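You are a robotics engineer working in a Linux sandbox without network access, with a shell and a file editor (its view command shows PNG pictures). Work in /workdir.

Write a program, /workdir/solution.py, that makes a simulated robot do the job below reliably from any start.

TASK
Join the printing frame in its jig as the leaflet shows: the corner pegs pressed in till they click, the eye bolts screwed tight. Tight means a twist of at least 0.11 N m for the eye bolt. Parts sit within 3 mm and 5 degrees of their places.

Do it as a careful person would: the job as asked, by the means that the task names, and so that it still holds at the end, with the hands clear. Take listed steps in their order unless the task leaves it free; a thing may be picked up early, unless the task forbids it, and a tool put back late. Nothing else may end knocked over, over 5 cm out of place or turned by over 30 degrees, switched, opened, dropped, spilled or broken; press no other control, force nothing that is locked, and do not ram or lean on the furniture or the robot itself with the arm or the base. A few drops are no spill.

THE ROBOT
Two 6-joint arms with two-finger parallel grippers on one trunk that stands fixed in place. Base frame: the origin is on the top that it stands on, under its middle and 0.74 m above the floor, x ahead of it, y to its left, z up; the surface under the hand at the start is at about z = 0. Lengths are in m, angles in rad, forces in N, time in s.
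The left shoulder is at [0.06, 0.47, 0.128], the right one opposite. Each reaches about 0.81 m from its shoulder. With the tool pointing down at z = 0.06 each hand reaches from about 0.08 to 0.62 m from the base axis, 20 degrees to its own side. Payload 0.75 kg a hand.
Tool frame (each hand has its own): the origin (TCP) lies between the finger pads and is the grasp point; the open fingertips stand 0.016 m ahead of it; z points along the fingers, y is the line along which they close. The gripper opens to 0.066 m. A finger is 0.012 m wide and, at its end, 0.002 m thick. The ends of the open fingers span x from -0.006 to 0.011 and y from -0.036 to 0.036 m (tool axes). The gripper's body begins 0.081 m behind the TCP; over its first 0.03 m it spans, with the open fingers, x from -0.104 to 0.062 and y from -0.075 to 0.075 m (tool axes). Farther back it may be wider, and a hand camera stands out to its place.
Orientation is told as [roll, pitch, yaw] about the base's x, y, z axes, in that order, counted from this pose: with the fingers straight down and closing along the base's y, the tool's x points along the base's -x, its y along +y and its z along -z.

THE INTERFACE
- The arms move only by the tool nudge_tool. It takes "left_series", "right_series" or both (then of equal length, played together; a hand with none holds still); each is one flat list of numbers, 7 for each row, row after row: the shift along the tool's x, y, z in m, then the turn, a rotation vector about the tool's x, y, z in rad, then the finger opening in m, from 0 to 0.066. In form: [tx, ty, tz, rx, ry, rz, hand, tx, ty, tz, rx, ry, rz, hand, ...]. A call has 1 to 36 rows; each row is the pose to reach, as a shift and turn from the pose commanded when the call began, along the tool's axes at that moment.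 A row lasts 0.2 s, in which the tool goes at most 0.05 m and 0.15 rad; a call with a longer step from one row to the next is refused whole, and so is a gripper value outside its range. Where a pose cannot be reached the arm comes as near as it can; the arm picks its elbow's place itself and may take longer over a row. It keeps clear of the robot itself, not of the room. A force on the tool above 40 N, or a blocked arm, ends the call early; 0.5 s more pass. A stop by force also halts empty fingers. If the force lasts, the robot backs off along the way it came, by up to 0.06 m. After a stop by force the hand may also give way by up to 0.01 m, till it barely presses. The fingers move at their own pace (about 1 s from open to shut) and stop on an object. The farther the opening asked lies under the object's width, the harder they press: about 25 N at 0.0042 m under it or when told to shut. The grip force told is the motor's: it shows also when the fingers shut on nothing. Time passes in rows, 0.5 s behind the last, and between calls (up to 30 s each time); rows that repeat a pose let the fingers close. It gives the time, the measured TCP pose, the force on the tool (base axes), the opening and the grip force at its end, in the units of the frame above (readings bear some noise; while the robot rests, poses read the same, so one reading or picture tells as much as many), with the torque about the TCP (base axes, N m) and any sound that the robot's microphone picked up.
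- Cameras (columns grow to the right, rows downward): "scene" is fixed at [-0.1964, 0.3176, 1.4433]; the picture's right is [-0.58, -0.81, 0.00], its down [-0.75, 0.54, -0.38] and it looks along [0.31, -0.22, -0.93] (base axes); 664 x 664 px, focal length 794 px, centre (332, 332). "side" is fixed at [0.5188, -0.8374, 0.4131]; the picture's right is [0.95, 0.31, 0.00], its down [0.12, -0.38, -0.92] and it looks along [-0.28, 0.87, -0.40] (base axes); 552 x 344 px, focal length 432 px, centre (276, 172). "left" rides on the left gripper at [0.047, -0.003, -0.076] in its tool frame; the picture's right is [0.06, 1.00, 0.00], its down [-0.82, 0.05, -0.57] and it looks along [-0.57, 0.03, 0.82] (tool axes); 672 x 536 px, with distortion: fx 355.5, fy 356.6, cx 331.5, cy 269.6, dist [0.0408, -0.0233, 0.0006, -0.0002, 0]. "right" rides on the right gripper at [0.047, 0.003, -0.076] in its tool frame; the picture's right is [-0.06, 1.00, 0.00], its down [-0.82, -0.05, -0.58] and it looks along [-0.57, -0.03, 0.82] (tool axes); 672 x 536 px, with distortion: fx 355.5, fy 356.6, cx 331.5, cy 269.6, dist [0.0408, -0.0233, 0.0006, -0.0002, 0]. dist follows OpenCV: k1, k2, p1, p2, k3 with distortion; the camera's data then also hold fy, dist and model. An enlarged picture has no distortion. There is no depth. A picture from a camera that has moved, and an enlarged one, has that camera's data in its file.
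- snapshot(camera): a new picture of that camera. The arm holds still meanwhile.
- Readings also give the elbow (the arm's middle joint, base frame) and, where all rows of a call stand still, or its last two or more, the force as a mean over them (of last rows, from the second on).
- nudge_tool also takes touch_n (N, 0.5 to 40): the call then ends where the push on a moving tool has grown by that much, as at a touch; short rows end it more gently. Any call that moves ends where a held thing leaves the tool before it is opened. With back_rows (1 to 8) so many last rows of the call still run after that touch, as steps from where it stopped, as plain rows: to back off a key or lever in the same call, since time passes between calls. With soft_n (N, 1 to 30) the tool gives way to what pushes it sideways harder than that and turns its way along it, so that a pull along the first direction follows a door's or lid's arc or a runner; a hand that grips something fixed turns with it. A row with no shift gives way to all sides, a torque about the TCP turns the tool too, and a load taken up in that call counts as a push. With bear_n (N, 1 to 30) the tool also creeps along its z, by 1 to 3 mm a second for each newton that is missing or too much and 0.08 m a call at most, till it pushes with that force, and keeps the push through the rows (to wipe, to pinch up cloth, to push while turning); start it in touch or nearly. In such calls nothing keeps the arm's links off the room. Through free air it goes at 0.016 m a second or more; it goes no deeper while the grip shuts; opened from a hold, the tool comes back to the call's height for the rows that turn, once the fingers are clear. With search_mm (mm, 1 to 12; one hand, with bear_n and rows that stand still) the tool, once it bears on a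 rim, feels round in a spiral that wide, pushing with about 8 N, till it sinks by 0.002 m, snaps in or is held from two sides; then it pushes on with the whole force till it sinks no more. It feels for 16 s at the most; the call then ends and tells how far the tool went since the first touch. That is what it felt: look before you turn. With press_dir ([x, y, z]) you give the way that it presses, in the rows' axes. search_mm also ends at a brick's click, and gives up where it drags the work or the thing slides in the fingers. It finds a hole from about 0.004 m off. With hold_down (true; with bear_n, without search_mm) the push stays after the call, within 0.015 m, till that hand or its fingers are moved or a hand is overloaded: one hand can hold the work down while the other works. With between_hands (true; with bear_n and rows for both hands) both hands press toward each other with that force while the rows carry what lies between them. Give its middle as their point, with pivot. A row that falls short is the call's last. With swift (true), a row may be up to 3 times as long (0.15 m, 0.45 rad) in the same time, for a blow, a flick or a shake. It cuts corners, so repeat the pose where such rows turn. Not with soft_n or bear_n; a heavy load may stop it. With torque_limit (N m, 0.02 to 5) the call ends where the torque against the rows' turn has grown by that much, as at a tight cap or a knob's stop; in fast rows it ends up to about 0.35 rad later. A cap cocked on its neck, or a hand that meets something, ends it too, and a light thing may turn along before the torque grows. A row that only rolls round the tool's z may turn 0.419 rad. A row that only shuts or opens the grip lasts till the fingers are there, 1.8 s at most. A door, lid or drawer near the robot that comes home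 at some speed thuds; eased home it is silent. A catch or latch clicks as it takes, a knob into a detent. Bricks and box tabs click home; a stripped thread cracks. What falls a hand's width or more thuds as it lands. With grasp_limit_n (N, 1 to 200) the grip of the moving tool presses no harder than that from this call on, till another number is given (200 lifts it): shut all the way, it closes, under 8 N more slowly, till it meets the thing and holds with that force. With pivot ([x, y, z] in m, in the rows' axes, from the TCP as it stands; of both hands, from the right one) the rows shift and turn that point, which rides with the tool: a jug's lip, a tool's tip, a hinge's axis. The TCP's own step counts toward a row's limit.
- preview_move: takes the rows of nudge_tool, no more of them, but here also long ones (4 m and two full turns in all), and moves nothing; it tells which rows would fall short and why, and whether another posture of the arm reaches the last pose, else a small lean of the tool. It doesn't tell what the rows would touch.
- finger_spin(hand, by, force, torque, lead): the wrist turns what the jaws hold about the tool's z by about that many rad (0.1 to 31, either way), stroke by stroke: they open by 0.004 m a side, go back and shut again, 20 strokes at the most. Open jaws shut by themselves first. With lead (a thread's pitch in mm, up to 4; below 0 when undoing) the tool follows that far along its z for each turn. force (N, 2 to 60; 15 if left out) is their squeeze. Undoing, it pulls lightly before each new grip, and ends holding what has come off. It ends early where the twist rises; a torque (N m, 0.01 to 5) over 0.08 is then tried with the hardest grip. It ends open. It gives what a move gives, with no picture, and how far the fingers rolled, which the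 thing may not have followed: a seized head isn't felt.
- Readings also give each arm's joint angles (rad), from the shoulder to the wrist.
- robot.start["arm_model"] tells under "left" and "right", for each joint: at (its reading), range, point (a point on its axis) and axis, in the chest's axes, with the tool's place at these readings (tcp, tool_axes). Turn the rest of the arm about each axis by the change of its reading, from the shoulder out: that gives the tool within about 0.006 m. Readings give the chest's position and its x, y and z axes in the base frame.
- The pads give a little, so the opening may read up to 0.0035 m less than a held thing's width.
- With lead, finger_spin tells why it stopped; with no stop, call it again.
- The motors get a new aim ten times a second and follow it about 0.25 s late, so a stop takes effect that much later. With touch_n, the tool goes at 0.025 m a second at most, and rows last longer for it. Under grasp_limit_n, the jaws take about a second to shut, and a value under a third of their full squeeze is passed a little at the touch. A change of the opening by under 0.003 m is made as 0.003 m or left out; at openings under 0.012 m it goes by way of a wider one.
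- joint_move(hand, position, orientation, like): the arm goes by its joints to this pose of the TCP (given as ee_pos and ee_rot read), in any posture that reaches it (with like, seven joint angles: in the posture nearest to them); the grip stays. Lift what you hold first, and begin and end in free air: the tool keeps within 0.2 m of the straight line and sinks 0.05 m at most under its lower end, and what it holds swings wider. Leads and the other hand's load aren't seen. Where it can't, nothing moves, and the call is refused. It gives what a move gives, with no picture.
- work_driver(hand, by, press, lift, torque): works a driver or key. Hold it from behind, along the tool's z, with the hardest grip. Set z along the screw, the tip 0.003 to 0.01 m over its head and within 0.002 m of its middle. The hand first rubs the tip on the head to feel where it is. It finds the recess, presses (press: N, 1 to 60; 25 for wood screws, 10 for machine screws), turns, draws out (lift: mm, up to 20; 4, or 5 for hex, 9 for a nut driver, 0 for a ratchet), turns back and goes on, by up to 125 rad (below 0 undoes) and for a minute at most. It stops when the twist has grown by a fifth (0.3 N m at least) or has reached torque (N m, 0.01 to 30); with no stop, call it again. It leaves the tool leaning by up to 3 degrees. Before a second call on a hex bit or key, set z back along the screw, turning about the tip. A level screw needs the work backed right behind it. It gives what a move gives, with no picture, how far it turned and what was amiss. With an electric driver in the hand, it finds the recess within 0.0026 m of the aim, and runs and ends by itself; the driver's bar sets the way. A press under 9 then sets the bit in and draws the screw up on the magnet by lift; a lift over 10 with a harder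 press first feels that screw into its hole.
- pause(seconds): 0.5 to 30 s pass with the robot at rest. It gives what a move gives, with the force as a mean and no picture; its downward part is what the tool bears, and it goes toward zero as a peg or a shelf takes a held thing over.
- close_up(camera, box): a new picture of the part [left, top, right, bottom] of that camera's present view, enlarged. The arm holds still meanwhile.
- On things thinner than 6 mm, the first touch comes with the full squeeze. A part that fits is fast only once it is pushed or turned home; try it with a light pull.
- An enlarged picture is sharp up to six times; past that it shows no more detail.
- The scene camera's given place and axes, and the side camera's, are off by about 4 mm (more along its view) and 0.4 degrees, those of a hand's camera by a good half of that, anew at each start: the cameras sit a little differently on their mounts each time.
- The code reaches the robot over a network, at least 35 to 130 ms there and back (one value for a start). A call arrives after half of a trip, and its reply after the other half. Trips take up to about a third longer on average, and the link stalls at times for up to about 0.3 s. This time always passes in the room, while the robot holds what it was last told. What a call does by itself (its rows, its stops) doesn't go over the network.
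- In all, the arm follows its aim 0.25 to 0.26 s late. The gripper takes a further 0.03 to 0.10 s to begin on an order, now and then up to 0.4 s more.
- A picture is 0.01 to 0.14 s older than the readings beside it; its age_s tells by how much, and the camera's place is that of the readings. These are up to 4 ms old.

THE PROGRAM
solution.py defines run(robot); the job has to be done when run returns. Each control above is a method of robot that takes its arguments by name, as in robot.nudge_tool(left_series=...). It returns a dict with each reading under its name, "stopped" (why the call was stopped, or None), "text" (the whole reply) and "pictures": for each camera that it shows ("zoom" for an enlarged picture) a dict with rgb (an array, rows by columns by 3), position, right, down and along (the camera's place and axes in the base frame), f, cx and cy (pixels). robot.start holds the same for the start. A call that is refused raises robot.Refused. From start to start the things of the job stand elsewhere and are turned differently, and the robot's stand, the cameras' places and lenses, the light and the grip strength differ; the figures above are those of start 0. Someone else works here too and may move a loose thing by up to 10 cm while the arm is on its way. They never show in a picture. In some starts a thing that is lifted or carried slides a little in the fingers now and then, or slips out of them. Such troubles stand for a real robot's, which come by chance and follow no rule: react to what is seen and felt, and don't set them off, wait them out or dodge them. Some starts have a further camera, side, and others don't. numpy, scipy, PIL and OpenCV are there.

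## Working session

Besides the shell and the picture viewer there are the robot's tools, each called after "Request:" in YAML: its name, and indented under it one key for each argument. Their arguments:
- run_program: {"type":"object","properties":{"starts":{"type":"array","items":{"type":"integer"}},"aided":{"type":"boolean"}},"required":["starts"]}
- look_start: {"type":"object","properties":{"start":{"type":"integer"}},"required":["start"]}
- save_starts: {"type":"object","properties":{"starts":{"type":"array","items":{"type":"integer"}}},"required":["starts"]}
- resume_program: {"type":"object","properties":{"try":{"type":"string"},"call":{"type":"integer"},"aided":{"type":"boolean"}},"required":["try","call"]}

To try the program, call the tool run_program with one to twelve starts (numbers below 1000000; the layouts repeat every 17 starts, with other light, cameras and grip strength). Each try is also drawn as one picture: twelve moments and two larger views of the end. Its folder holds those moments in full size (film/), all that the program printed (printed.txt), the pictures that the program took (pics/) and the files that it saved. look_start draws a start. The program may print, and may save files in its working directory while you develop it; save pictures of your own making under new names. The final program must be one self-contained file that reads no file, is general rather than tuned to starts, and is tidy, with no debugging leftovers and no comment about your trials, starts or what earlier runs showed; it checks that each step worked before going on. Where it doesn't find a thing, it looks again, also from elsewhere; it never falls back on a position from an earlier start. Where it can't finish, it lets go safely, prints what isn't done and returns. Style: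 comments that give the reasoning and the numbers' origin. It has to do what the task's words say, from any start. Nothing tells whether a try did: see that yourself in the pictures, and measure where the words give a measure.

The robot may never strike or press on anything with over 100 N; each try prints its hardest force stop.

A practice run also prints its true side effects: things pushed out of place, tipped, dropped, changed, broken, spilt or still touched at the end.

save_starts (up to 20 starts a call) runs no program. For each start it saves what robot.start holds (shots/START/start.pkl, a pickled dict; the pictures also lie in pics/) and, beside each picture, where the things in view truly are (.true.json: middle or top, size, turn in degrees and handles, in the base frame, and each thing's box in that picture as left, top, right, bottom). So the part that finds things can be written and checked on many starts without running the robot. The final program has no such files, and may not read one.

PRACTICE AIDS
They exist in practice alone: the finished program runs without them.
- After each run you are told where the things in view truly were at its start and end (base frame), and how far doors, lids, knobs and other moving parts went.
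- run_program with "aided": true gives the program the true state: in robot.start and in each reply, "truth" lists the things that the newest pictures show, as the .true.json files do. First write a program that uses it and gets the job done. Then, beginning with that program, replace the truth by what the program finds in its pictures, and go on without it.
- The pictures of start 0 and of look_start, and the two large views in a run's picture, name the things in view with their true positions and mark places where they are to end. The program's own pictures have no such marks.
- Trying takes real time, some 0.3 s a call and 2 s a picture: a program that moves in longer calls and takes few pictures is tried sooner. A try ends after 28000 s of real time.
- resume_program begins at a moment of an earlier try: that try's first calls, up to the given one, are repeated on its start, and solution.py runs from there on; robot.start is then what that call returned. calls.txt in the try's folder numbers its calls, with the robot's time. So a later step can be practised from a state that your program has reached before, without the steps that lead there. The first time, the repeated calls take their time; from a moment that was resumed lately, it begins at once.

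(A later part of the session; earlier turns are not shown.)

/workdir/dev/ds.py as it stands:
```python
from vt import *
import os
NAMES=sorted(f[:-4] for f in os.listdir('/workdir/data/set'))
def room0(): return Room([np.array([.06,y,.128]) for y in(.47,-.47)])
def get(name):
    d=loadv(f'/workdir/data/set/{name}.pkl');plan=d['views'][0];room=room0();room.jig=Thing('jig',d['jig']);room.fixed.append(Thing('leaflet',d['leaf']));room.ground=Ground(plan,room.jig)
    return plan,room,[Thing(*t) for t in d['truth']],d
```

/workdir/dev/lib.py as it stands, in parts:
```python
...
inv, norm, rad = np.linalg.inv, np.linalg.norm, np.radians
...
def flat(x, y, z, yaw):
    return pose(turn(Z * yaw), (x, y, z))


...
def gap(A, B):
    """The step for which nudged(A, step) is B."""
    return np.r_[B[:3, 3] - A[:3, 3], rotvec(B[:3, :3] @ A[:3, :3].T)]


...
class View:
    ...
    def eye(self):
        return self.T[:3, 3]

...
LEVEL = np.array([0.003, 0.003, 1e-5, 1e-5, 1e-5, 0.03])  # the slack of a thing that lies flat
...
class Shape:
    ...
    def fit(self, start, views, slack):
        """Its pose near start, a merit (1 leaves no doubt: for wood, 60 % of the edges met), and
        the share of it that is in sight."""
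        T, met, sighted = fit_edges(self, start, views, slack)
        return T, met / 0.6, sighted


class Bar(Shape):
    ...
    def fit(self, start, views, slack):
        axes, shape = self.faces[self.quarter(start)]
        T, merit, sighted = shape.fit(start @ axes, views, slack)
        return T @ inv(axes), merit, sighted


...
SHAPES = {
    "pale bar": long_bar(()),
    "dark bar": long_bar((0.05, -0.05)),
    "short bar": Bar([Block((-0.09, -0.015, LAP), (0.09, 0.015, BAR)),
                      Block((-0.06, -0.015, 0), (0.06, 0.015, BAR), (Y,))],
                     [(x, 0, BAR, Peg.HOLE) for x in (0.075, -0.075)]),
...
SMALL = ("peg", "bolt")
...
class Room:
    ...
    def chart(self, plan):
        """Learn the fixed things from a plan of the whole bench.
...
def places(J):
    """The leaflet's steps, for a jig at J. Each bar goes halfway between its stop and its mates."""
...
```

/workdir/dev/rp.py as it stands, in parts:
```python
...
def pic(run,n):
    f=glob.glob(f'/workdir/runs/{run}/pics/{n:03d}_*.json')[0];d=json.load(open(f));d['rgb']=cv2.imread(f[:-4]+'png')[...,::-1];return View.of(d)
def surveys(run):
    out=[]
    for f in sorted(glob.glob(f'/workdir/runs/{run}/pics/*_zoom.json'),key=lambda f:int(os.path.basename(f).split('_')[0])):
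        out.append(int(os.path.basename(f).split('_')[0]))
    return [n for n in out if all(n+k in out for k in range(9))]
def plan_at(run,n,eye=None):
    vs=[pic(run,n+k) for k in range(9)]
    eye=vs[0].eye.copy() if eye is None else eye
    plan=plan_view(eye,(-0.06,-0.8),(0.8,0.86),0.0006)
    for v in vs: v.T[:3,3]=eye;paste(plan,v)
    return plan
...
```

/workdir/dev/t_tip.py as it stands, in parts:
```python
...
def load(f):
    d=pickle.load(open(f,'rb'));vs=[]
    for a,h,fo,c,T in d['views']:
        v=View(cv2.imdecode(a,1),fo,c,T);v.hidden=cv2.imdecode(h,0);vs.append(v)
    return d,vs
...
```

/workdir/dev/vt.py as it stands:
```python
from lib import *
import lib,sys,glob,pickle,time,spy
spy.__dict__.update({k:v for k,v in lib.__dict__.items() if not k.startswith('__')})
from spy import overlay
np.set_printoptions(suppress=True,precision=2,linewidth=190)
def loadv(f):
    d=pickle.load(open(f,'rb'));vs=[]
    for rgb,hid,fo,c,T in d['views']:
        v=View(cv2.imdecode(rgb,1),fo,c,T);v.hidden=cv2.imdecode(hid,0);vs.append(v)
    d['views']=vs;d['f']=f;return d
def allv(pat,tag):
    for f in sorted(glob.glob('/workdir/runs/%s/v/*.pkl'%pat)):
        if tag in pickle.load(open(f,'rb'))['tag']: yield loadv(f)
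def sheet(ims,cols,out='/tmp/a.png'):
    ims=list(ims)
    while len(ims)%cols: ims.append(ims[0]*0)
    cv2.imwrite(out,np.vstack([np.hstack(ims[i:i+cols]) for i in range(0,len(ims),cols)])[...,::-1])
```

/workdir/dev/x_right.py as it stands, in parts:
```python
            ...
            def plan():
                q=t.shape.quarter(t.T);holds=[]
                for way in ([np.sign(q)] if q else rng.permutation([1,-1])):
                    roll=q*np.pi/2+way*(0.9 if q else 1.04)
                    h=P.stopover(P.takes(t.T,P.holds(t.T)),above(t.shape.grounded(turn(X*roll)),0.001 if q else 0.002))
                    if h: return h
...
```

```bash
cd /workdir/dev; cat parts/l_job.py
```

```text
# ---------------------------------------------------------------- the job

TIGHT = 0.3  # N m as read: well over the 0.11 asked, as up to 0.1 of the wrist's friction is in it
PATIENCE = 12  # setbacks at one step before the job is given up


class Place:
    """Where one part belongs (as drawn, and as last seen), the part once it is there, and whether
    it has been made fast."""

    def __init__(self, name, kind, T):
        self.name, self.kind, self.drawn, self.T = name, kind, T, T
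        self.thing, self.fast, self.turns = None, False, 0.0

    def holds(self, T):
        """Whether a bar at T has both ends within 2.8 mm of this place, either way round."""
        ends = SHAPES[self.kind].holes[:2, :3]
        misses = [norm(carry(T, ends[::way]) - carry(self.T, ends), axis=1) for way in (1, -1)]
        return T[2, 2] > 0.99 and np.max(misses, 1).min() < 0.0028


def places(J):
    """The leaflet's steps, for a jig at J. Each bar goes halfway between its stop and its mates."""
    sides = (("left", -1), ("right", 1))
    yield Place("dark long bar", "dark bar", J @ flat(0, 0.0753, BOARD, 0))
    yield Place("pale long bar", "pale bar", J @ flat(0, -0.0753, BOARD, 0))
    for side, x in sides:
        yield Place(f"{side} short bar", "short bar", J @ flat(0.1053 * x, 0, BOARD, np.pi / 2))
    for (side, x), (end, y) in itertools.product(sides, (("far", 1), ("near", -1))):
        yield Place(f"{end} {side} peg", "peg", J @ shift((0.105 * x, 0.075 * y, TOP)))
    for side, x in sides:
        yield Place(f"{side} eye bolt", "bolt", J @ shift((0.05 * x, 0.075, TOP)))


def standing(point):
    return [flat(*point, yaw) for yaw in headings(15)]


class Job(Handler):
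    def __init__(self, robot):
        super().__init__(robot)
        self.places = []

    def prepare(self):
        plan = self.survey()
        self.room.chart(plan)
        self.whole.T[:3, 3] = plan.eye
        self.room.spot(plan)
        self.room.finish_chart()
        for arm in self.arms:
            self.calibrate(arm)
        self.places = list(places(self.room.jig.T))
        self.search([])

    def loose(self, *kinds):
        return [thing for thing in self.room.of_kind(*kinds) if not thing.mounted]

    def part_for(self, place):
        if not self.loose(place.kind):
            self.room.refuted.clear()  # one of those may have been right after all
            raise Setback(f"a {place.kind} is missing")
        return min(self.loose(place.kind), key=lambda thing: norm(thing.middle - place.T[:3, 3]))

    def goals(self, place):
        if place.kind in SMALL:
            return standing(place.T[:3, 3] - Z * SHAPES[place.kind].ENTRY)
        return [place.T, place.T @ flat(0, 0, 0, np.pi)]

    # ---- bars

    def clear(self, place, but):
        """Move off the jig what lies in a bar's way, or would be too near it to be picked up."""
        bar = Thing(place.kind, place.T)
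        for thing in self.loose(*{other.kind for other in self.places}):
            points = thing.points[self.room.ground.board_distance(thing.points) < -0.005]
            margin = 0.03 if thing.kind in SMALL else 0.012
            if thing is not but and (bar.distance(points) < margin).any():
                planner = Planner(self.room, self.arms, thing)
                goals = [T for to in self.places if to.kind == thing.kind for T in self.goals(to)]
                self.lay_down(self.take(thing, lambda: planner.by_stopover(goals)))

    def lay_bar(self, place):
        thing, goals = self.part_for(place), self.goals(place)
        if not place.holds(thing.T):
            self.clear(place, thing)
            hold, _ = self.bring(self.fetch(thing, goals), goals)
            self.seat_bar(hold.arm, hold.goal)
            self.let_go(hold.arm, hold.release)
            thing.T = hold.goal
            self.examine(hold.arm, thing)
        if not place.holds(thing.T):
            raise Setback(f"the {place.name} has come to lie beside its place")
        place.thing, place.fast, thing.mounted = thing, True, True

    # ---- pegs

    def sight_hole(self, place, views, held):
        """Correct a place by its hole's dark rim: the frame has 2 mm of play in the jig."""
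        views = [view.without(held.bodies(), 3) for view in views]
        T, met, sighted = Rims([(0, 0, 0, held.shape.HOLE)]).fit(place.T, views, LEVEL)
        if met > 0.7 and sighted > 0.5:
            place.T = shift(T[:3, 3])

    def aim_at_hole(self, place, hold):
        """Get the held peg or bolt into its hole, deep enough to stay there by itself.

        A bolt has to be within 0.7 mm of the middle. On the rim its tip skids away from the
        wrist, so it is aimed 0.5 mm short; each miss that is seen moves the aim by 0.4 of itself.
        """
        arm, thing, aside = hold.arm, hold.arm.held, np.zeros(3)
        bolt = thing.kind == "bolt"
        for _ in range(8 if bolt else 3):
            hold, views = self.bring(hold, self.goals(place))
            self.sight_hole(place, views, thing)
            hole = place.T[:3, 3]
            aim = hole + bolt * (aside + 0.0005 * unit((views[0].eye - hole) * (1, 1, 0)))
            try:
                if self.insert(arm, pose(hold.goal[:3, :3], aim - Z * thing.shape.ENTRY)):
                    break
            except Setback:  # it may be caught in the hole, so it isn't pulled: a look will tell
                break
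            aside = np.clip(aside + (hole - thing.T[:3, 3]) * (0.4, 0.4, 0), -0.0018, 0.0018)
        else:
            raise Setback(f"the {place.name} won't go into its hole")
        self.let_go(arm, hold.release)

    def set_small(self, place):
        """Stand a peg or a bolt in its hole, unless one is found standing there."""
        holes = np.array(self.room.holes())[:, :3]
        place.T = shift(holes[norm(holes - place.T[:3, 3], axis=1).argmin()])
        thing = self.part_for(place)
        if thing.T[2, 2] < 0.97 or norm(thing.T[:2, 3] - place.T[:2, 3]) > 0.004:
            hold = self.fetch(thing, self.goals(place))
            if thing.kind == "bolt":
                self.check_hold(hold.arm)
                self.stand_up(hold.arm)
            self.aim_at_hole(place, hold)
        height = np.clip(thing.T[2, 3] - TOP, -thing.shape.SHANK, -0.004) + TOP
        thing.T = flat(*place.T[:2, 3], height, heading(thing.T[:3, 0]))
        place.thing, thing.mounted = thing, True

    def confirm(self, arm, place):
        """See that the part does stand in its hole, and how."""
        thing, hole = place.thing, place.T[:2, 3]
        start = flat(*hole, thing.T[2, 3], heading(thing.T[:3, 0]))
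        T, merit, _ = thing.shape.fit_standing(start, self.views(arm, thing))
        if merit < 0.8 or norm(carry(T, Z * thing.shape.HEAD)[:2] - hole) > 0.005:
            self.dismiss(thing, "doesn't stand in its hole")
        thing.T = T

    def clicked(self):
        """Whether more clicks have been heard than there are pegs known to be home."""
        home = sum(place.fast for place in self.places if place.kind == "peg")
        return sum(arm.clicks for arm in self.arms) > home

    def press(self, place):
        """Press a peg home with the shut fingers, harder and harder until it is heard to click.

        It stands 6 mm proud on its catch, but 10 mm if it is caught on the lower bar. A push
        outside its axis would cant it and lever up the short bar's other end. So the hand leans,
        and the fingertips' low corner, 5 mm from their middle, goes 1.5 mm inside the axis.
        """
        thing, planner = place.thing, Planner(self.room, self.arms, place.thing)
        top, J = place.T[:3, 3] + Z * (Peg.LENGTH - Peg.SHANK), self.room.jig.T
        spot = carry(J, carry(inv(J), top) * (1, 1 - 0.0015 / 0.075, 1))
        poses = [(arm, upright(spot, yaw, tilt) @ shift(-X * 0.005))
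                 for arm in self.arms for yaw in headings(30) for tilt in (0.1, 0.2, 0.3)]
        arm, H = min(poses, key=lambda way: planner.strain(*way) + 0.1 * self.room.tries(way[1]))
        self.room.tried.append(H)
        self.use(arm)
        arm.opening = 0.03
        arm.travel(above(H))
        self.confirm(arm, place)
        for _ in range(3):
            arm.grip(0)
            arm.settle(above(H, 0.02), 0.001)
            arm.lower(H)
            for force in (12, 17, 21, 24, 27, 29, 31, 33, 35, 37, 39):
                proud = arm.push(H, force)
                most = 15 if proud > 0.0095 else 34  # the robot stops at 40 N
                if self.clicked() or arm.reply["stopped"] or arm.read("force")[2] > most:
                    break
            if self.clicked():  # that comes up to 1.5 mm before the head is down
                proud = arm.push(H, min(force, 20))
            arm.step(above(H, max(proud, 0) + 0.008), free=False)
            place.fast = self.clicked() and abs(proud) < 0.003
            if place.fast:
                thing.T = shift(top - Z * Peg.LENGTH)
                break
            if proud > 0.0085:
                self.coax(arm, pose(H[:3, :3], top + Z * proud))
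        arm.step(above(H))
        if not place.fast:  # the other pegs go first, which may bring its bars into line
            self.places.sort(key=lambda other: (other.kind == "bolt", other is place))
            raise Setback(f"the {place.name} won't go home")

    def coax(self, arm, top):
        """Take a caught peg by its head and feel round for the lower bar's hole."""
        arm.grip(0.03)
        arm.settle(above(top, -0.009), 0.001)
        arm.grip(0)
        height = arm.hand[2, 3]
        for _ in range(3):
            if arm.hand[2, 3] > height - 0.0025:
                arm.feel(5, 3)
        arm.grip(0.03)
        arm.step(above(top, 0.01), free=False)

    # ---- bolts

    def swing_path(self, arm, tip, outward, lean):
        """Poses of the hand that bring the held bolt's tip to a wall, leaning by that much, and
        keep it there while the bolt comes upright."""
        excess = swing_angle(arm.in_hand) - SWUNG
        end = flat(*tip, heading(outward * excess) + np.pi / 2)
        lean = np.clip(excess, -lean, lean)
        path = [shift(-(outward + Z) * 0.003 * left) @ end @ pose(turn(X * left * lean))
                @ inv(swung(arm.in_hand, SWUNG + left * excess))
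                for left in np.linspace(1, 0, 3 + int(abs(excess) / 0.25))]
        return [shift(outward * 0.008) @ path[0]] + path

    def stand_up(self, arm):
        """Swing a bolt, held by the rim of its eye, to point along the fingers: its tip is set
        against a side of the frame, which the jig holds, and the hand goes round it."""
        ways = []
        bars = [thing for thing in self.room.things if thing.mounted and thing.kind not in SMALL]
        alongs, leans = (0, 0.025, -0.025), (0.7, 0.85, 1.0)
        for bar, side, along, lean in itertools.product(bars, (1, -1), alongs, leans):
            tip = carry(bar.T, (along, side * (WIDTH / 2 + 0.0027), BAR - 0.008))
            outward = side * bar.T[:3, 1]
            path = self.swing_path(arm, tip, outward, lean)
            poses = [above(path[0]), *path, above(path[-1])]
            ease = min(map(arm.ease, poses))
            if ease > 0:
                joints = np.array([arm.true.solve(H) for H in poses])
                room = self.room.clearance(np.vstack([arm.balls(q) for q in joints]))
                if room > 0.005 and np.abs(np.diff(joints, axis=0)).max() < 0.5:
                    worth = min(ease, 0.4) - 0.3 * lean - norm(tip - arm.hand[:3, 3]) / 2
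                    ways.append((worth, path, outward))
        if not ways:
            raise Setback("there is no room to stand a bolt up")
        _, path, outward = max(ways, key=lambda way: way[0])
        arm.travel(above(path[0]))
        arm.look()
        for H in [above(path[0], 0.015), *path]:
            arm.step(H, free=False)
        trim = arm.trim.copy()  # what is learnt while pushing sideways doesn't hold in free air
        arm.settle(path[-1], 0.0007)
        arm.trim, arm.in_hand = trim, swung(arm.in_hand)
        arm.step(shift(outward * 0.004) @ path[-1], free=False)
        arm.rise(0.03)

    def screw(self, place):
        """Turn a standing bolt home by half turns, holding its eye by the faces.

        Its thread has a pitch of 1 mm, so the last 6.5 mm of its shank take some 13 strokes.
        """
        thing, hole = place.thing, place.T[:3, 3]
        arm = max(self.arms, key=lambda arm: arm.ease(upright(hole + 0.04 * Z, 0)))
        first, last, limit = -2.0, np.pi - 2.0, 2.9  # rolls of the wrist: a stroke, and its reserve

        def at(roll, z):
            H = upright((*hole[:2], z), 0)
            return H @ pose(turn(Z * (roll - arm.reach(H @ OFF_AXIS)[5]))) @ OFF_AXIS

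        def twist():
            return abs(arm.read("wrist_torque")[2])

        def facing():
            """The first roll at which the fingers face the eye."""
            roll = arm.reach(upright(hole + 0.02 * Z, 0))[5] - heading(thing.T[:3, 0])
            return first - 0.3 + (roll - first + 0.3) % np.pi

        self.use(arm)
        arm.opening = 0.04  # the open fingers go round the eye
        arm.travel(at(facing() + 1, hole[2] + 0.05))
        self.confirm(arm, place)
        z, lowest = (tip + EyeBolt.HEAD - 0.003 for tip in (thing.T[2, 3], hole[2] - EyeBolt.SHANK))
        arm.step(at(facing(), hole[2] + 0.04))
        for _ in range(22):
            roll = facing()
            arm.step(at(roll, z), free=False)
            arm.settle(at(roll, z), 0.001)
            if not 0.002 < arm.grip(0) < 0.009:
                self.dismiss(thing, "isn't between the fingers")
            # A call's aim scatters with its turn, so the hand is centred anew twice on the way.
            for goal in np.linspace(roll, last, 2 + int((last - roll) / 1.2))[1:]:
                arm.step(at(arm.q[5], z - 0.001), free=False)
                count = 2 + int(abs(goal - arm.aim[5]) / 0.1)
                rows = np.linspace(arm.aim, np.r_[arm.aim[:5], goal], count)
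                if arm.send(rows[1:], torque_limit=0.1)["stopped"] or twist() > 0.13:
                    break
            # The twist grows over the last 0.4 rad, and then the collar stands on its seat.
            for ahead, goal in enumerate(np.arange(arm.q[5], limit, 0.025)[1:]):
                if not (arm.reply["stopped"] or 0 < ahead < 6 or twist() > 0.1) or place.fast:
                    break
                arm.step(at(goal, z - 0.001), free=False)
                place.fast = twist() > TIGHT
            turns = (arm.q[5] - roll) / (2 * np.pi)
            z, place.turns = max(lowest, z - turns * 0.001), place.turns + turns
            thing.T = flat(*hole[:2], z + 0.003 - EyeBolt.HEAD, heading(arm.hand[:3, 0]))
            arm.grip(0.04)
            if place.fast:
                break
        arm.rise(0.025)
        place.fast = place.fast and place.turns > 4
        if not place.fast:
            raise Setback(f"the {place.name} isn't home and tight after {place.turns:.1f} turns")

    # ---- the whole

    def work(self):
        for place in self.places:
            if place.thing not in self.room.things:
                place.thing, place.fast = None, False
                (self.set_small if place.kind in SMALL else self.lay_bar)(place)
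            if not place.fast:
                (self.press if place.kind == "peg" else self.screw)(place)

    def inspect(self):
        """A last look, with the hands clear: the head of each peg and bolt has to show within
        3 mm of its place. That vouches for the bars too, which they go through."""
        self.use(None)
        view = self.scene_of(self.room.jig)
        for place in self.places:
            if place.kind in SMALL:
                head, views = place.thing.shape.head, [self.room.sight(view, place.thing)]
                starts = place.thing.T, pose(place.thing.T[:3, :3], place.drawn[:3, 3])
                starts[1][2, 3] -= place.thing.shape.SHANK
                T, merit, sighted = best_of(head.fit(start, views, LEVEL) for start in starts)
                there = merit > 0.6 and norm(gap(T, place.drawn)[:2]) < 0.003
                place.fast = there or sighted < 0.3


def run(robot):
    job, setbacks = Job(robot), collections.Counter()
    try:
        while max(setbacks.values(), default=0) < PATIENCE:
            try:
                (job.recover if job.places else job.prepare)()
                job.work()
                job.inspect()
                break
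            except (Setback, ValueError, IndexError, cv2.error) as setback:  # or a fit has failed
                print(f"Setback: {setback}.")
                setbacks[sum(place.fast for place in job.places)] += 1
    finally:
        job.retire()
    left = [place.name for place in job.places if not place.fast]
    if left or not job.places:
        print(f"Not done: {', '.join(left) or 'all of it'}.")
    else:
        print("The frame is joined.")
```

View /workdir/runs/051_start401/film.png

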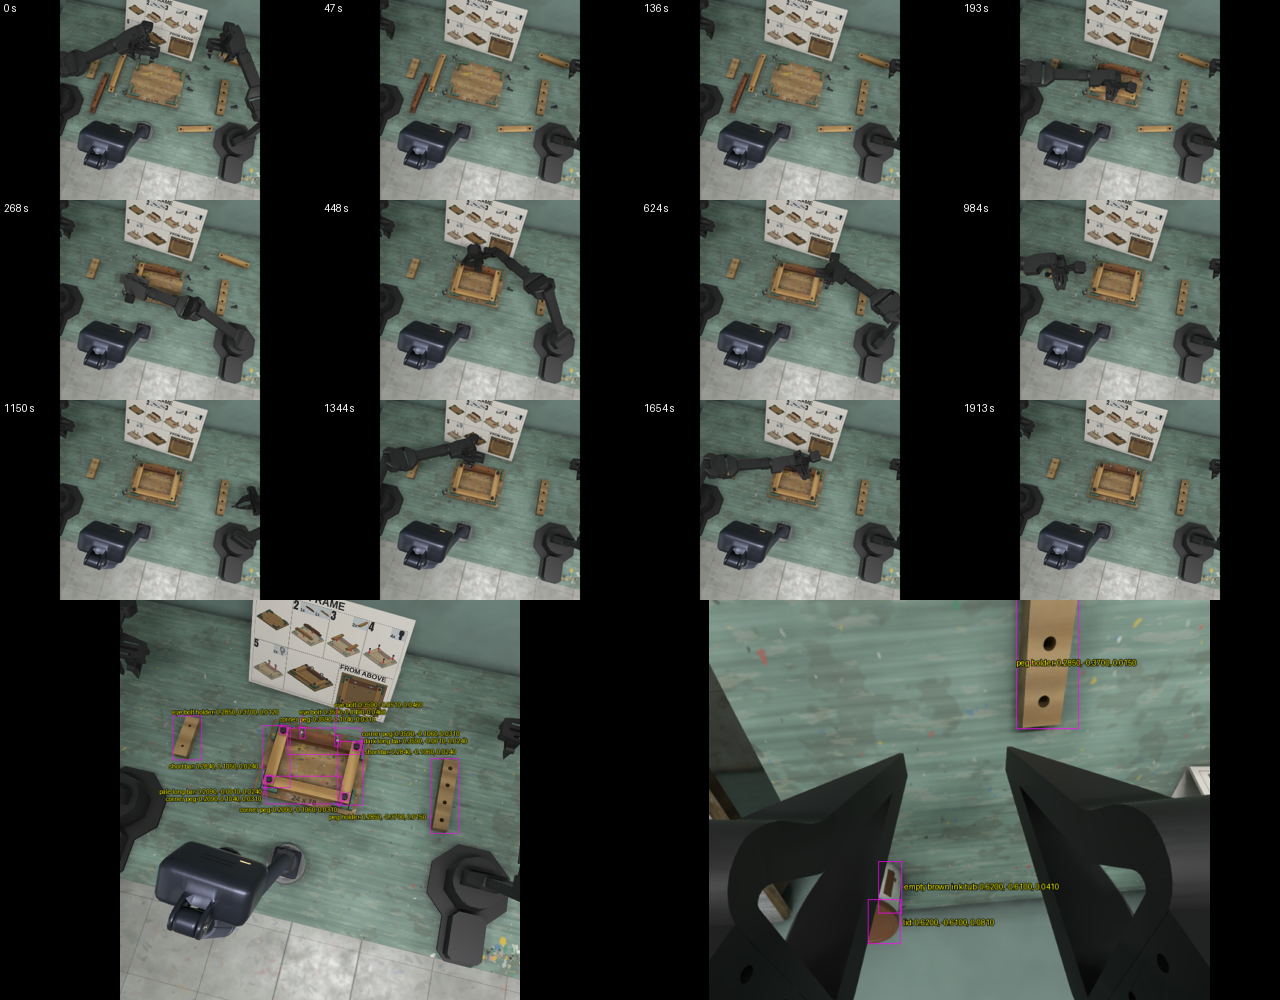

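```bash
cd /workdir; ls runs/051_start401/pics | tail -8; ls runs/051_start401/pics | wc -l; cd dev; grep -n "head" parts/d_shapes.py; sed -n 276,400p parts/d_shapes.py
```

```text
953_left.json
953_left.png
954_zoom.json
954_zoom.png
970_left.json
970_left.png
971_zoom.json
971_zoom.png
328
82:                    n = turn(Z * (heading(eye) + way * spread))[:, 0]
238:    """The rims of dark holes, or of screws' heads, given as rows of (x, y, z, radius)."""
296:        self.head, self.skins = Shape(solids[1:], black=black), {}
302:        """Its pose on its side, with its head toward yaw and raised by rise more than usual."""
352:                 for yaw in headings(15) for lean in (self.LEANS if askew else [(0, 0)])]
356:        """How it stands in a hole, where only its head shows."""
360:        return best_of(self.head.fit(T, views, slack) for T in starts)
374:    RISE, HEAD_HEIGHT = rad(11), 0.010  # as it lies on its tip and its head's rim
454:            starts = [best_of(trace(T) for T in self.likenesses(eye, headings(15))
584:# their middle and their length along x; pegs and bolts have it at their tip and z to their head.


def revolved(profile, spacing):
    """Rows of [point, normal times area] all over a body of revolution about z."""
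    rows = []
    for a, b in zip(np.array(profile), np.array(profile)[1:]):
        steps = int(np.ceil(norm(b - a) / spacing))
        for z, r in a + np.outer(np.arange(steps) + 0.5, b - a) / steps:
            n = circle(int(np.ceil(2 * np.pi * r / spacing)))
            dz, dr = (b - a) / steps * 2 * np.pi * r / len(n)
            rows.append(np.c_[n * r + Z * z, n * dz - Z * dr])
    return np.vstack(rows)


class SmallPart(Shape):
    """A peg or a bolt. It may lie any way, so it is sought by drawing it whole, in a few kinds
    of shading, and comparing their best blend with the picture."""

    def __init__(self, solids, black):
        super().__init__(solids, black=black)
        self.head, self.skins = Shape(solids[1:], black=black), {}
        for cell in (ROUGH, FINE):
            skin = np.vstack([solid.skin(0.8 * cell) for solid in solids])
            self.skins[cell] = skin[self.distance(skin[:, :3]) > -0.0002]

    def lying(self, mark, yaw, rise=0.0, roll=0.0):
        """Its pose on its side, with its head toward yaw and raised by rise more than usual."""
        R = turn(Z * yaw) @ turn(-Y * (self.RISE + rise)) @ np.array([Y, Z, X]).T @ turn(Z * roll)
        return pose(R, mark) @ shift(-Z * self.MARK)

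    def at_rest(self):
        return self.lying(Z * self.HEAD_HEIGHT, 0) @ shift(Z * (self.MARK - self.HEAD))

    def shadings(self, T, cutout, soft):
        """Pictures of it: plain, the shank alone, the x, y and z of the direction that it mirrors,
        the ceiling lamp's glint, and the shadow round it."""
        skin, size = self.skins[cutout.cell], len(cutout.seen)
        sight = unit(cutout.eye - carry(T, self.middle))
        skin = skin[skin[:, 3:] @ (sight @ T[:3, :3]) > 0]
        points, area = carry(T, skin[:, :3]), skin[:, 3:] @ T[:3, :3].T
        shank = skin[:, 2] < self.SHANK
        u, v = np.clip(cutout.project(points).round(), 0, size - 1).astype(int).T
        at, near = v * size + u, points @ sight
        nearest = np.full(size * size, -np.inf)
        np.maximum.at(nearest, at, near)
        cover = area @ sight / cutout.cell ** 2 * (near > nearest[at] - 0.003)
        normal = unit(area)
        mirrored = 2 * (normal @ sight)[:, None] * normal - sight
        glint = (1 - 0.5 * shank) / (1 + np.exp((0.8 - mirrored[:, 2]) / 0.06))
        kinds = [1, shank, *mirrored.T, glint]
        layers = np.stack([np.bincount(at, cover * kind, size * size) for kind in kinds], -1)
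        layers = blur(layers.reshape(size, size, -1).astype(np.float32), soft)
        shadow = blur(layers[..., 0], 0.002 / cutout.cell) * (1 - layers[..., 0])
        return np.dstack([layers, shadow])

    def search(self, views, poses, reach, count):
        """Slide each of the poses across each view by up to reach; gives those that suit best."""
        mark, n, ranked = carry(poses[0], Z * self.MARK), int(reach / ROUGH), []
        cutouts = [Cutout(view, mark, self.MARK + 0.004 + reach, ROUGH) for view in views]
        patterns = [self.pattern(cutout)[..., 0] for cutout in cutouts]
        # Pixels for each metre of a shift. The last row keeps a height that one view leaves open.
        J = np.vstack([(c.project(mark + ROUGH * np.eye(3)) - c.project(mark)).T for c in cutouts]
                      + [0.05 * Z]) / ROUGH
        solve = np.linalg.pinv(J)
        for T in poses:
            peaks = [cutout.best_shift(pattern, self.shadings(T, cutout, 1) @ self.BLEND * 0.8, n)
                     for cutout, pattern in zip(cutouts, patterns)]
            offsets = np.append([offset for offset, _ in peaks], 0)
            discord = norm(offsets - J @ solve @ offsets)
            score = sum(score for _, score in peaks) / (1 + (discord / 5) ** 2)
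            ranked.append((score, shift(solve @ offsets) @ T))
        return [T for _, T in sorted(ranked, key=lambda entry: -entry[0])[:count]]

    def starts(self, views, near, askew, count):
        """The likeliest poses with its mark within a centimetre of where it is in the pose near."""
        poses = [self.lying(carry(near, Z * self.MARK), yaw, *lean)
                 for yaw in headings(15) for lean in (self.LEANS if askew else [(0, 0)])]
        return self.search(views, poses, 0.011, count)

    def fit_standing(self, start, views):
        """How it stands in a hole, where only its head shows."""
        starts = [start @ flat(0, 0, up, yaw) for up in (0, 0.003, -0.003, -0.006, -0.009)
                  for yaw in rad(range(0, 180, 180 if self.black else 30))]
        slack = (0.001, 0.001, 0.003, 0.02, 0.02, 0.2)
        return best_of(self.head.fit(T, views, slack) for T in starts)

    def leans(self, T):
        return np.hypot(T[2, 2] - np.sin(self.RISE), 0 if self.black else T[2, 0]) > 0.22

    def slack(self, askew):
        return np.array([0.003, 0.003, 0.001, 0.07, 0.07, 0.15]) * (3 if askew else 1)


class Peg(SmallPart):
    SHANK, HEAD, LENGTH = 0.022, 0.028, 0.034  # from its tip
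    MARK = 0.021  # where it catches the eye: the middle of its dark patch
    ENTRY = 0.015  # it slides 16 mm into its hole, through both bars, before it has to be pressed
    HOLE = 0.0055  # its hole's radius
    RISE, HEAD_HEIGHT = rad(11), 0.010  # as it lies on its tip and its head's rim
    BLEND = np.eye(7)[0]
    LEANS = [(rise, 0) for rise in rad((-101, -60, -40, -20, 0, 22, 48, 79))]
    # How a hand may take it: its tilts, and (where on the axis, turned by, width, cost). Beside a
    # wall, only the shank or the two ends can be got at.
    TILTS = (0, 0.3, -0.3, 0.55, -0.45, -0.55, -0.65)
    SITES = [(HEAD, 0, 0.018, 0), (0.012, 0, 0.01, 1), (0.017, np.pi / 2, 0.035, 1.5)]

    def __init__(self):
        super().__init__([Rod((0, 0.004), (0.001, 0.0049), (0.024, 0.0049)),
                          Rod((0.022, 0.0089), (0.033, 0.0089), (0.034, 0.008))], black=True)

    def pattern(self, cutout):
        """How like each pixel is to the darkest, greyest spot near the middle that is 9 mm wide.
        Shadows may be darker, but they are narrower and keep the ground's hue."""
        wide = cv2.morphologyEx(blur(cutout.rgb, 1), cv2.MORPH_CLOSE, disc(0.004 / cutout.cell))
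        away = np.hypot(*(np.indices(cutout.seen.shape) - len(cutout.seen) // 2)) * cutout.cell
        colours, barred = opponents(wide).reshape(-1, 3), (~cutout.seen | (away > 0.012)).ravel()
        black = colours[(colours[:, 0] + 4 * norm(colours[:, 1:], axis=1) + 99 * barred).argmin()]
        unlike = (opponents(cutout.rgb) - black) / (0.8, 0.13, 0.2)
        return np.exp(-(unlike ** 2).sum(-1, keepdims=True) ** 2) * cutout.seen[..., None]

    def find(self, views, near, askew):
        starts = self.starts(views, near, askew, 3 + 2 * askew)
        return best_of(self.fit(T, views, self.slack(askew)) for T in starts)

    def fit(self, start, views, slack):
```

```bash
cd /workdir/dev; ls ../runs/051_start401/pics | sort -n | tail -4; ./py -c "
import cv2,glob,numpy as np
fs=sorted(glob.glob('../runs/051_start401/pics/*zoom.png'),key=lambda f:int(f.split('/')[-1].split('_')[0]))
im=cv2.imread(fs[-1]);print(fs[-1],im.shape);cv2.imwrite('/tmp/a.png',cv2.resize(im,None,fx=1.5,fy=1.5,interpolation=cv2.INTER_CUBIC))
"; grep -n "" ../runs/051_start401/calls.txt | sed -n 1085,1135p | cut -d: -f2 | paste - - - -
```

```text
1224_zoom.json
1224_zoom.png
1371_zoom.json
1371_zoom.png
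../runs/051_start401/pics/1371_zoom.png (664, 664, 3)
1085 1573.7 s nudge_tool	1086 1574.5 s joint_move	1087 1575.4 s joint_move	1088 1582.7 s nudge_tool
1089 1583.4 s joint_move	1090 1584.3 s joint_move	1091 1585.1 s joint_move	1092 1585.8 s joint_move
1093 1586.6 s joint_move	1094 1587.4 s joint_move	1095 1588.2 s joint_move	1096 1588.9 s joint_move
1097 1589.7 s joint_move	1098 1591.7 s nudge_tool	1099 1592.5 s joint_move	1100 1593.3 s joint_move
1101 1594.2 s joint_move	1102 1594.2 s snapshot	1103 1594.8 s close_up	1104 1598.3 s preview_move
1105 1599.8 s nudge_tool	1106 1600.6 s joint_move	1107 1600.6 s snapshot	1108 1601.3 s close_up
1109 1612.9 s joint_move	1110 1613.7 s joint_move	1111 1614.5 s joint_move	1112 1615.3 s joint_move
1113 1616.1 s joint_move	1114 1616.9 s joint_move	1115 1617.7 s joint_move	1116 1619.0 s nudge_tool
1117 1619.9 s joint_move	1118 1620.8 s joint_move	1119 1620.8 s snapshot	1120 1621.4 s close_up
1121 1626.0 s nudge_tool	1122 1626.8 s joint_move	1123 1626.9 s snapshot	1124 1628.3 s joint_move
1125 1629.1 s joint_move	1126 1629.9 s joint_move	1127 1630.8 s joint_move	1128 1631.6 s joint_move
1129 1632.4 s joint_move	1130 1633.2 s joint_move	1131 1634.1 s joint_move	1132 1634.9 s joint_move
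1133 1635.7 s joint_move	1134 1636.5 s joint_move	1135 1637.3 s joint_move	
```

View /tmp/a.png

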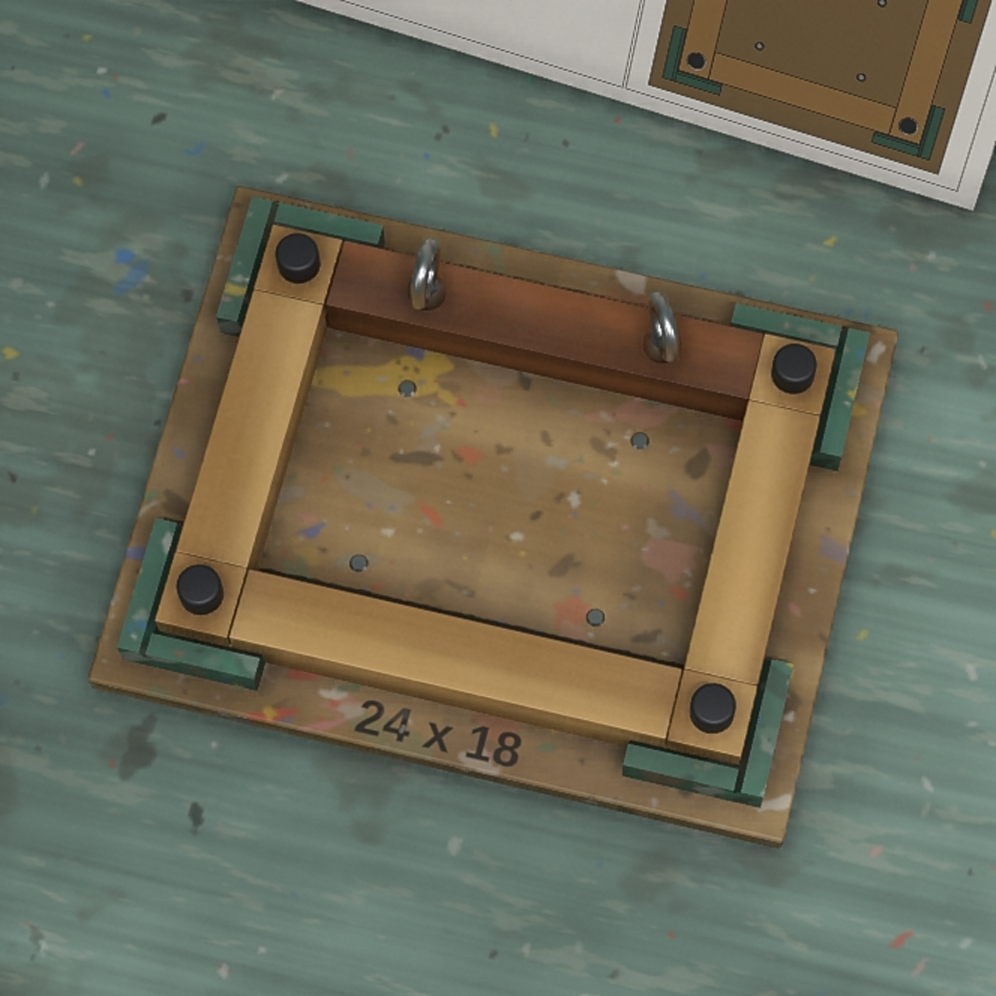

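```bash
cd /workdir/dev; cat rp.py | head -60; cat t_jig2.py | head -40; cat ../runs/051_start401/pics/1371_zoom.json; ls ../runs/051_start401/pics | sort -n | head -30 | paste - - - - - -
```

```text
"""replay helpers for runs without spy"""
from vt import *
import json,os
def pic(run,n):
    f=glob.glob(f'/workdir/runs/{run}/pics/{n:03d}_*.json')[0];d=json.load(open(f));d['rgb']=cv2.imread(f[:-4]+'png')[...,::-1];return View.of(d)
def surveys(run):
    out=[]
    for f in sorted(glob.glob(f'/workdir/runs/{run}/pics/*_zoom.json'),key=lambda f:int(os.path.basename(f).split('_')[0])):
        out.append(int(os.path.basename(f).split('_')[0]))
    return [n for n in out if all(n+k in out for k in range(9))]
def plan_at(run,n,eye=None):
    vs=[pic(run,n+k) for k in range(9)]
    eye=vs[0].eye.copy() if eye is None else eye
    plan=plan_view(eye,(-0.06,-0.8),(0.8,0.86),0.0006)
    for v in vs: v.T[:3,3]=eye;paste(plan,v)
    return plan
def room_of(run):
    S=surveys(run);plan=plan_at(run,S[0]);room=Room([np.array([.06,y,.128]) for y in(.47,-.47)]);room.chart(plan);room.spot(plan);room.finish_chart();return room,plan,S
from ds import *
from multiprocessing import Pool
cv2.setNumThreads(1)
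def one(n):
    out=[]
    for err in(-.015,.015):
        plan,room,truth,d=get(n);k,c=d['map'];e=plan.eye.copy()
        plan.T=shift(Z*err)@plan.T;room=room0();F=lib.find_wood;cnt=[]
        def fw(*a): r=F(*a);cnt.append(len(r));return r
        lib.find_wood=fw;room.chart(plan);lib.find_wood=F;T=room.jig.T
        r=e[2]/plan.eye[2];p=e+(T[:3,3]-e)*r
        j=(p[:2]@(1,1j)-c)/k;o=np.array([j.real-.035,j.imag]);o=(o-np.round(o/.05)*.05)*1e3
        out+=[(abs(k)/r-1)*100,*o,(heading(T[:3,0])+np.pi/2-np.angle(k))*1e3,cnt[0]]
    return out
N=[n for n in NAMES if (n.endswith('_01') or n in('K05','K06','K07','K08','K09','K14'))]
R=np.array(Pool(2).map(one,N))
for n,r in zip(N,R):
    if max(abs(r[[0,5]]))>.25 or max(abs(r[[1,2,6,7]]))>.7:print(n,r)
print(R.mean(0),R.std(0),abs(R).max(0),sep='\n')
{"position": [-0.1378, -0.1269, 1.1412], "right": [0.2346, -0.9721, 0.0], "down": [-0.9308, -0.2246, -0.2883], "along": [0.2803, 0.0676, -0.9575], "f": 1955.2, "cx": 364.4, "cy": 487.6, "age_s": 0.092}000_left.json	000_left.png	000_right.json	000_right.png	000_scene.json	000_scene.png
000_side.json	000_side.png	014_zoom.json	014_zoom.png	015_zoom.json	015_zoom.png
016_zoom.json	016_zoom.png	017_zoom.json	017_zoom.png	018_zoom.json	018_zoom.png
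019_zoom.json	019_zoom.png	020_zoom.json	020_zoom.png	021_zoom.json	021_zoom.png
022_zoom.json	022_zoom.png	033_left.json	033_left.png	037_left.json	037_left.png
```

```bash
cd /workdir/dev; cat > t_insp.py <<'E'
from rp import *
from multiprocessing import Pool
cv2.setNumThreads(1)
def prep(run):
    S=surveys(run);plan=plan_at(run,S[0]);room=Room([np.array([.06,y,.128]) for y in(.47,-.47)]);room.chart(plan)
    n=max(int(os.path.basename(f).split('_')[0]) for f in glob.glob(f'/workdir/runs/{run}/pics/*_zoom.json'))
    return run,(room.jig.T,plan.eye.copy(),n)
if __name__=='__main__':
    runs=[os.path.basename(f) for p in('045','046','051','042') for f in sorted(glob.glob(f'/workdir/runs/{p}_*')) if '312' not in f]
    pickle.dump(dict(Pool(2).map(prep,runs)),open('/workdir/data/insp.pkl','wb'))
E
time timeout 570 ./py t_insp.py; ls -la ../data/insp.pkl
```

```text
multiprocessing.pool.RemoteTraceback: 
"""
Traceback (most recent call last):
  File "/workdir/dev/t_insp.py", line 5, in prep
    S=surveys(run);plan=plan_at(run,S[0]);room=Room([np.array([.06,y,.128]) for y in(.47,-.47)]);room.chart(plan)
                                    ~^^^
IndexError: list index out of range
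"""

The above exception was the direct cause of the following exception:

Traceback (most recent call last):
  File "/workdir/dev/t_insp.py", line 10, in <module>
    pickle.dump(dict(Pool(2).map(prep,runs)),open('/workdir/data/insp.pkl','wb'))
                     ~~~~~~~~~~~^^^^^^^^^^^
IndexError: list index out of range

real	2m6.893s
user	3m54.821s
sys	0m3.716s
ls: cannot access '../data/insp.pkl': No such file or directory
```

```bash
cd /workdir/dev; for d in ../runs/04[256]_* ../runs/051_*; do echo -n "$(basename $d):$(ls $d/pics 2>/dev/null | wc -l) "; done; echo; df -h /workdir | tail -1; sed -i "s/if '312' not in f\]/if '312' not in f and surveys(os.path.basename(f))]/" t_insp.py; time timeout 570 ./py t_insp.py; ls -la ../data/insp.pkl
```

```text
042_start200:0 042_start201:0 042_start202:0 042_start203:0 042_start204:0 042_start205:0 042_start206:0 042_start207:0 042_start208:0 042_start209:0 042_start210:0 042_start211:0 045_start300:0 045_start301:0 045_start302:0 045_start303:0 045_start304:0 045_start305:0 045_start306:0 045_start307:0 045_start308:0 045_start309:0 045_start310:0 045_start311:0 046_start312:368 046_start313:236 046_start314:328 046_start315:230 046_start316:208 046_start317:326 046_start318:224 046_start319:304 046_start320:276 046_start321:296 046_start322:252 046_start323:282 051_start400:212 051_start401:328 051_start402:328 051_start403:212 051_start404:294 051_start405:232 051_start406:366 051_start407:266 051_start408:248 051_start409:318 051_start410:242 051_start411:236 
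/dev/vda        252G   30G   52G  37% /
-rw-r--r-- 1 agent agent 5766 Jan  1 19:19 ../data/insp.pkl
real	1m59.870s
user	3m41.225s
sys	0m3.051s
```

```bash
cd /workdir/dev; cat > t_insp2.py <<'E'
from rp import *
D=pickle.load(open('/workdir/data/insp.pkl','rb'))
YAW={400:(-31,-1),401:(-1,29),402:(-1,-59),403:(0,0),404:(1,-30),405:(0,0),406:(120,-1),407:(-32,1),408:(75,14),409:(134,16),410:(-134,44),411:(165,0)}
for run,(J,eye,n) in D.items():
    v=pic(run,n);v.T[:3,3]=eye;k=int(run[-3:]);row=[]
    for p in places(J):
        if p.kind not in SMALL: continue
        sh=SHAPES[p.kind]
        if p.kind=='peg': yaws=[0]
        elif k in YAW: yaws=[YAW[k]['right' in p.name]+d for d in(-8,0,8)]
        else: continue
        for y in yaws:
            S=flat(*p.T[:2,3],p.T[2,3]-sh.SHANK,rad(y))
            T,m,s=sh.head.fit(S,[v],LEVEL)
            row.append('%.2f/%.1f'%(m,norm(gap(T,p.T)[:2])*1e3))
        row.append('|')
    print(run,*row)
E
./py t_insp2.py
```

```text
046_start313 1.67/1.6 | 1.67/1.1 | 1.67/0.7 | 1.67/0.2 |
046_start314 1.67/0.9 | 1.67/0.2 | 1.67/1.7 | 1.67/0.8 |
046_start315 1.67/1.1 | 1.67/0.8 | 1.67/1.9 | 1.67/1.4 |
046_start316 1.67/0.9 | 1.61/0.3 | 1.67/1.2 | 1.67/0.8 |
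046_start317 1.49/0.9 | 1.58/1.1 | 1.67/1.4 | 1.58/1.4 |
046_start318 1.67/1.2 | 1.67/0.4 | 1.67/1.3 | 1.67/0.7 |
046_start319 1.67/0.5 | 1.67/0.5 | 1.67/2.3 | 1.67/1.3 |
046_start320 1.67/1.6 | 1.67/1.4 | 1.67/0.4 | 1.67/0.7 |
046_start321 1.67/1.3 | 1.67/0.8 | 1.67/1.1 | 1.67/0.6 |
046_start322 1.67/1.0 | 1.67/1.0 | 1.67/1.5 | 1.67/1.1 |
046_start323 1.67/0.9 | 1.67/1.1 | 1.67/1.4 | 1.58/0.7 |
051_start400 1.67/1.2 | 1.67/0.4 | 1.67/1.3 | 1.67/0.8 | 0.96/0.5 1.16/0.5 0.94/0.2 | 1.08/1.1 1.26/0.5 0.92/0.9 |
051_start401 1.67/1.7 | 1.67/1.2 | 1.67/1.6 | 1.67/1.0 | 0.95/1.8 1.26/2.0 1.01/1.9 | 1.03/1.6 1.06/1.7 0.98/1.7 |
051_start402 1.67/0.4 | 1.67/0.7 | 1.67/1.7 | 1.67/1.1 | 1.05/1.0 1.28/0.8 1.04/0.4 | 1.03/1.5 1.34/1.3 0.94/0.2 |
051_start403 1.67/1.1 | 1.67/0.9 | 1.67/1.9 | 1.67/1.1 | 0.95/0.7 1.36/1.3 0.92/1.7 | 0.99/1.1 1.25/1.5 1.05/1.7 |
051_start404 1.67/0.8 | 1.67/0.4 | 1.61/1.8 | 1.64/1.1 | 1.00/1.3 1.20/1.0 0.97/0.8 | 1.03/1.6 1.23/1.6 1.09/1.2 |
051_start405 1.67/0.8 | 1.67/0.3 | 1.67/1.8 | 1.67/1.1 | 0.97/0.8 1.21/0.7 0.82/0.4 | 1.04/1.5 1.36/1.2 0.89/1.3 |
051_start406 1.64/1.2 | 1.67/0.9 | 1.67/1.4 | 1.67/0.8 | 1.15/0.6 1.49/0.9 1.12/0.8 | 1.09/1.6 1.23/1.0 1.03/1.2 |
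051_start407 1.67/0.5 | 1.67/0.8 | 1.67/2.1 | 1.67/1.2 | 0.92/0.8 1.20/0.7 0.89/0.9 | 0.73/1.5 1.17/1.7 0.92/1.1 |
051_start408 1.67/1.2 | 1.67/1.1 | 1.67/1.0 | 1.67/0.7 | 0.87/0.7 1.33/1.0 1.08/2.0 | 1.11/1.1 1.20/1.0 0.79/1.3 |
051_start409 1.67/0.5 | 1.67/0.4 | 1.67/1.5 | 1.67/1.0 | 0.97/1.1 0.97/0.1 1.12/0.9 | 1.10/1.1 1.10/1.0 0.81/1.1 |
051_start410 1.67/1.4 | 1.67/1.0 | 1.67/0.5 | 1.67/0.6 | 1.01/0.8 1.36/1.2 0.88/1.0 | 0.88/0.8 1.32/1.2 0.98/1.0 |
051_start411 1.67/1.0 | 1.67/0.4 | 1.67/1.4 | 1.67/0.9 | 1.07/0.7 1.38/0.8 0.88/0.9 | 1.28/1.3 1.19/1.6 0.94/1.5 |
```

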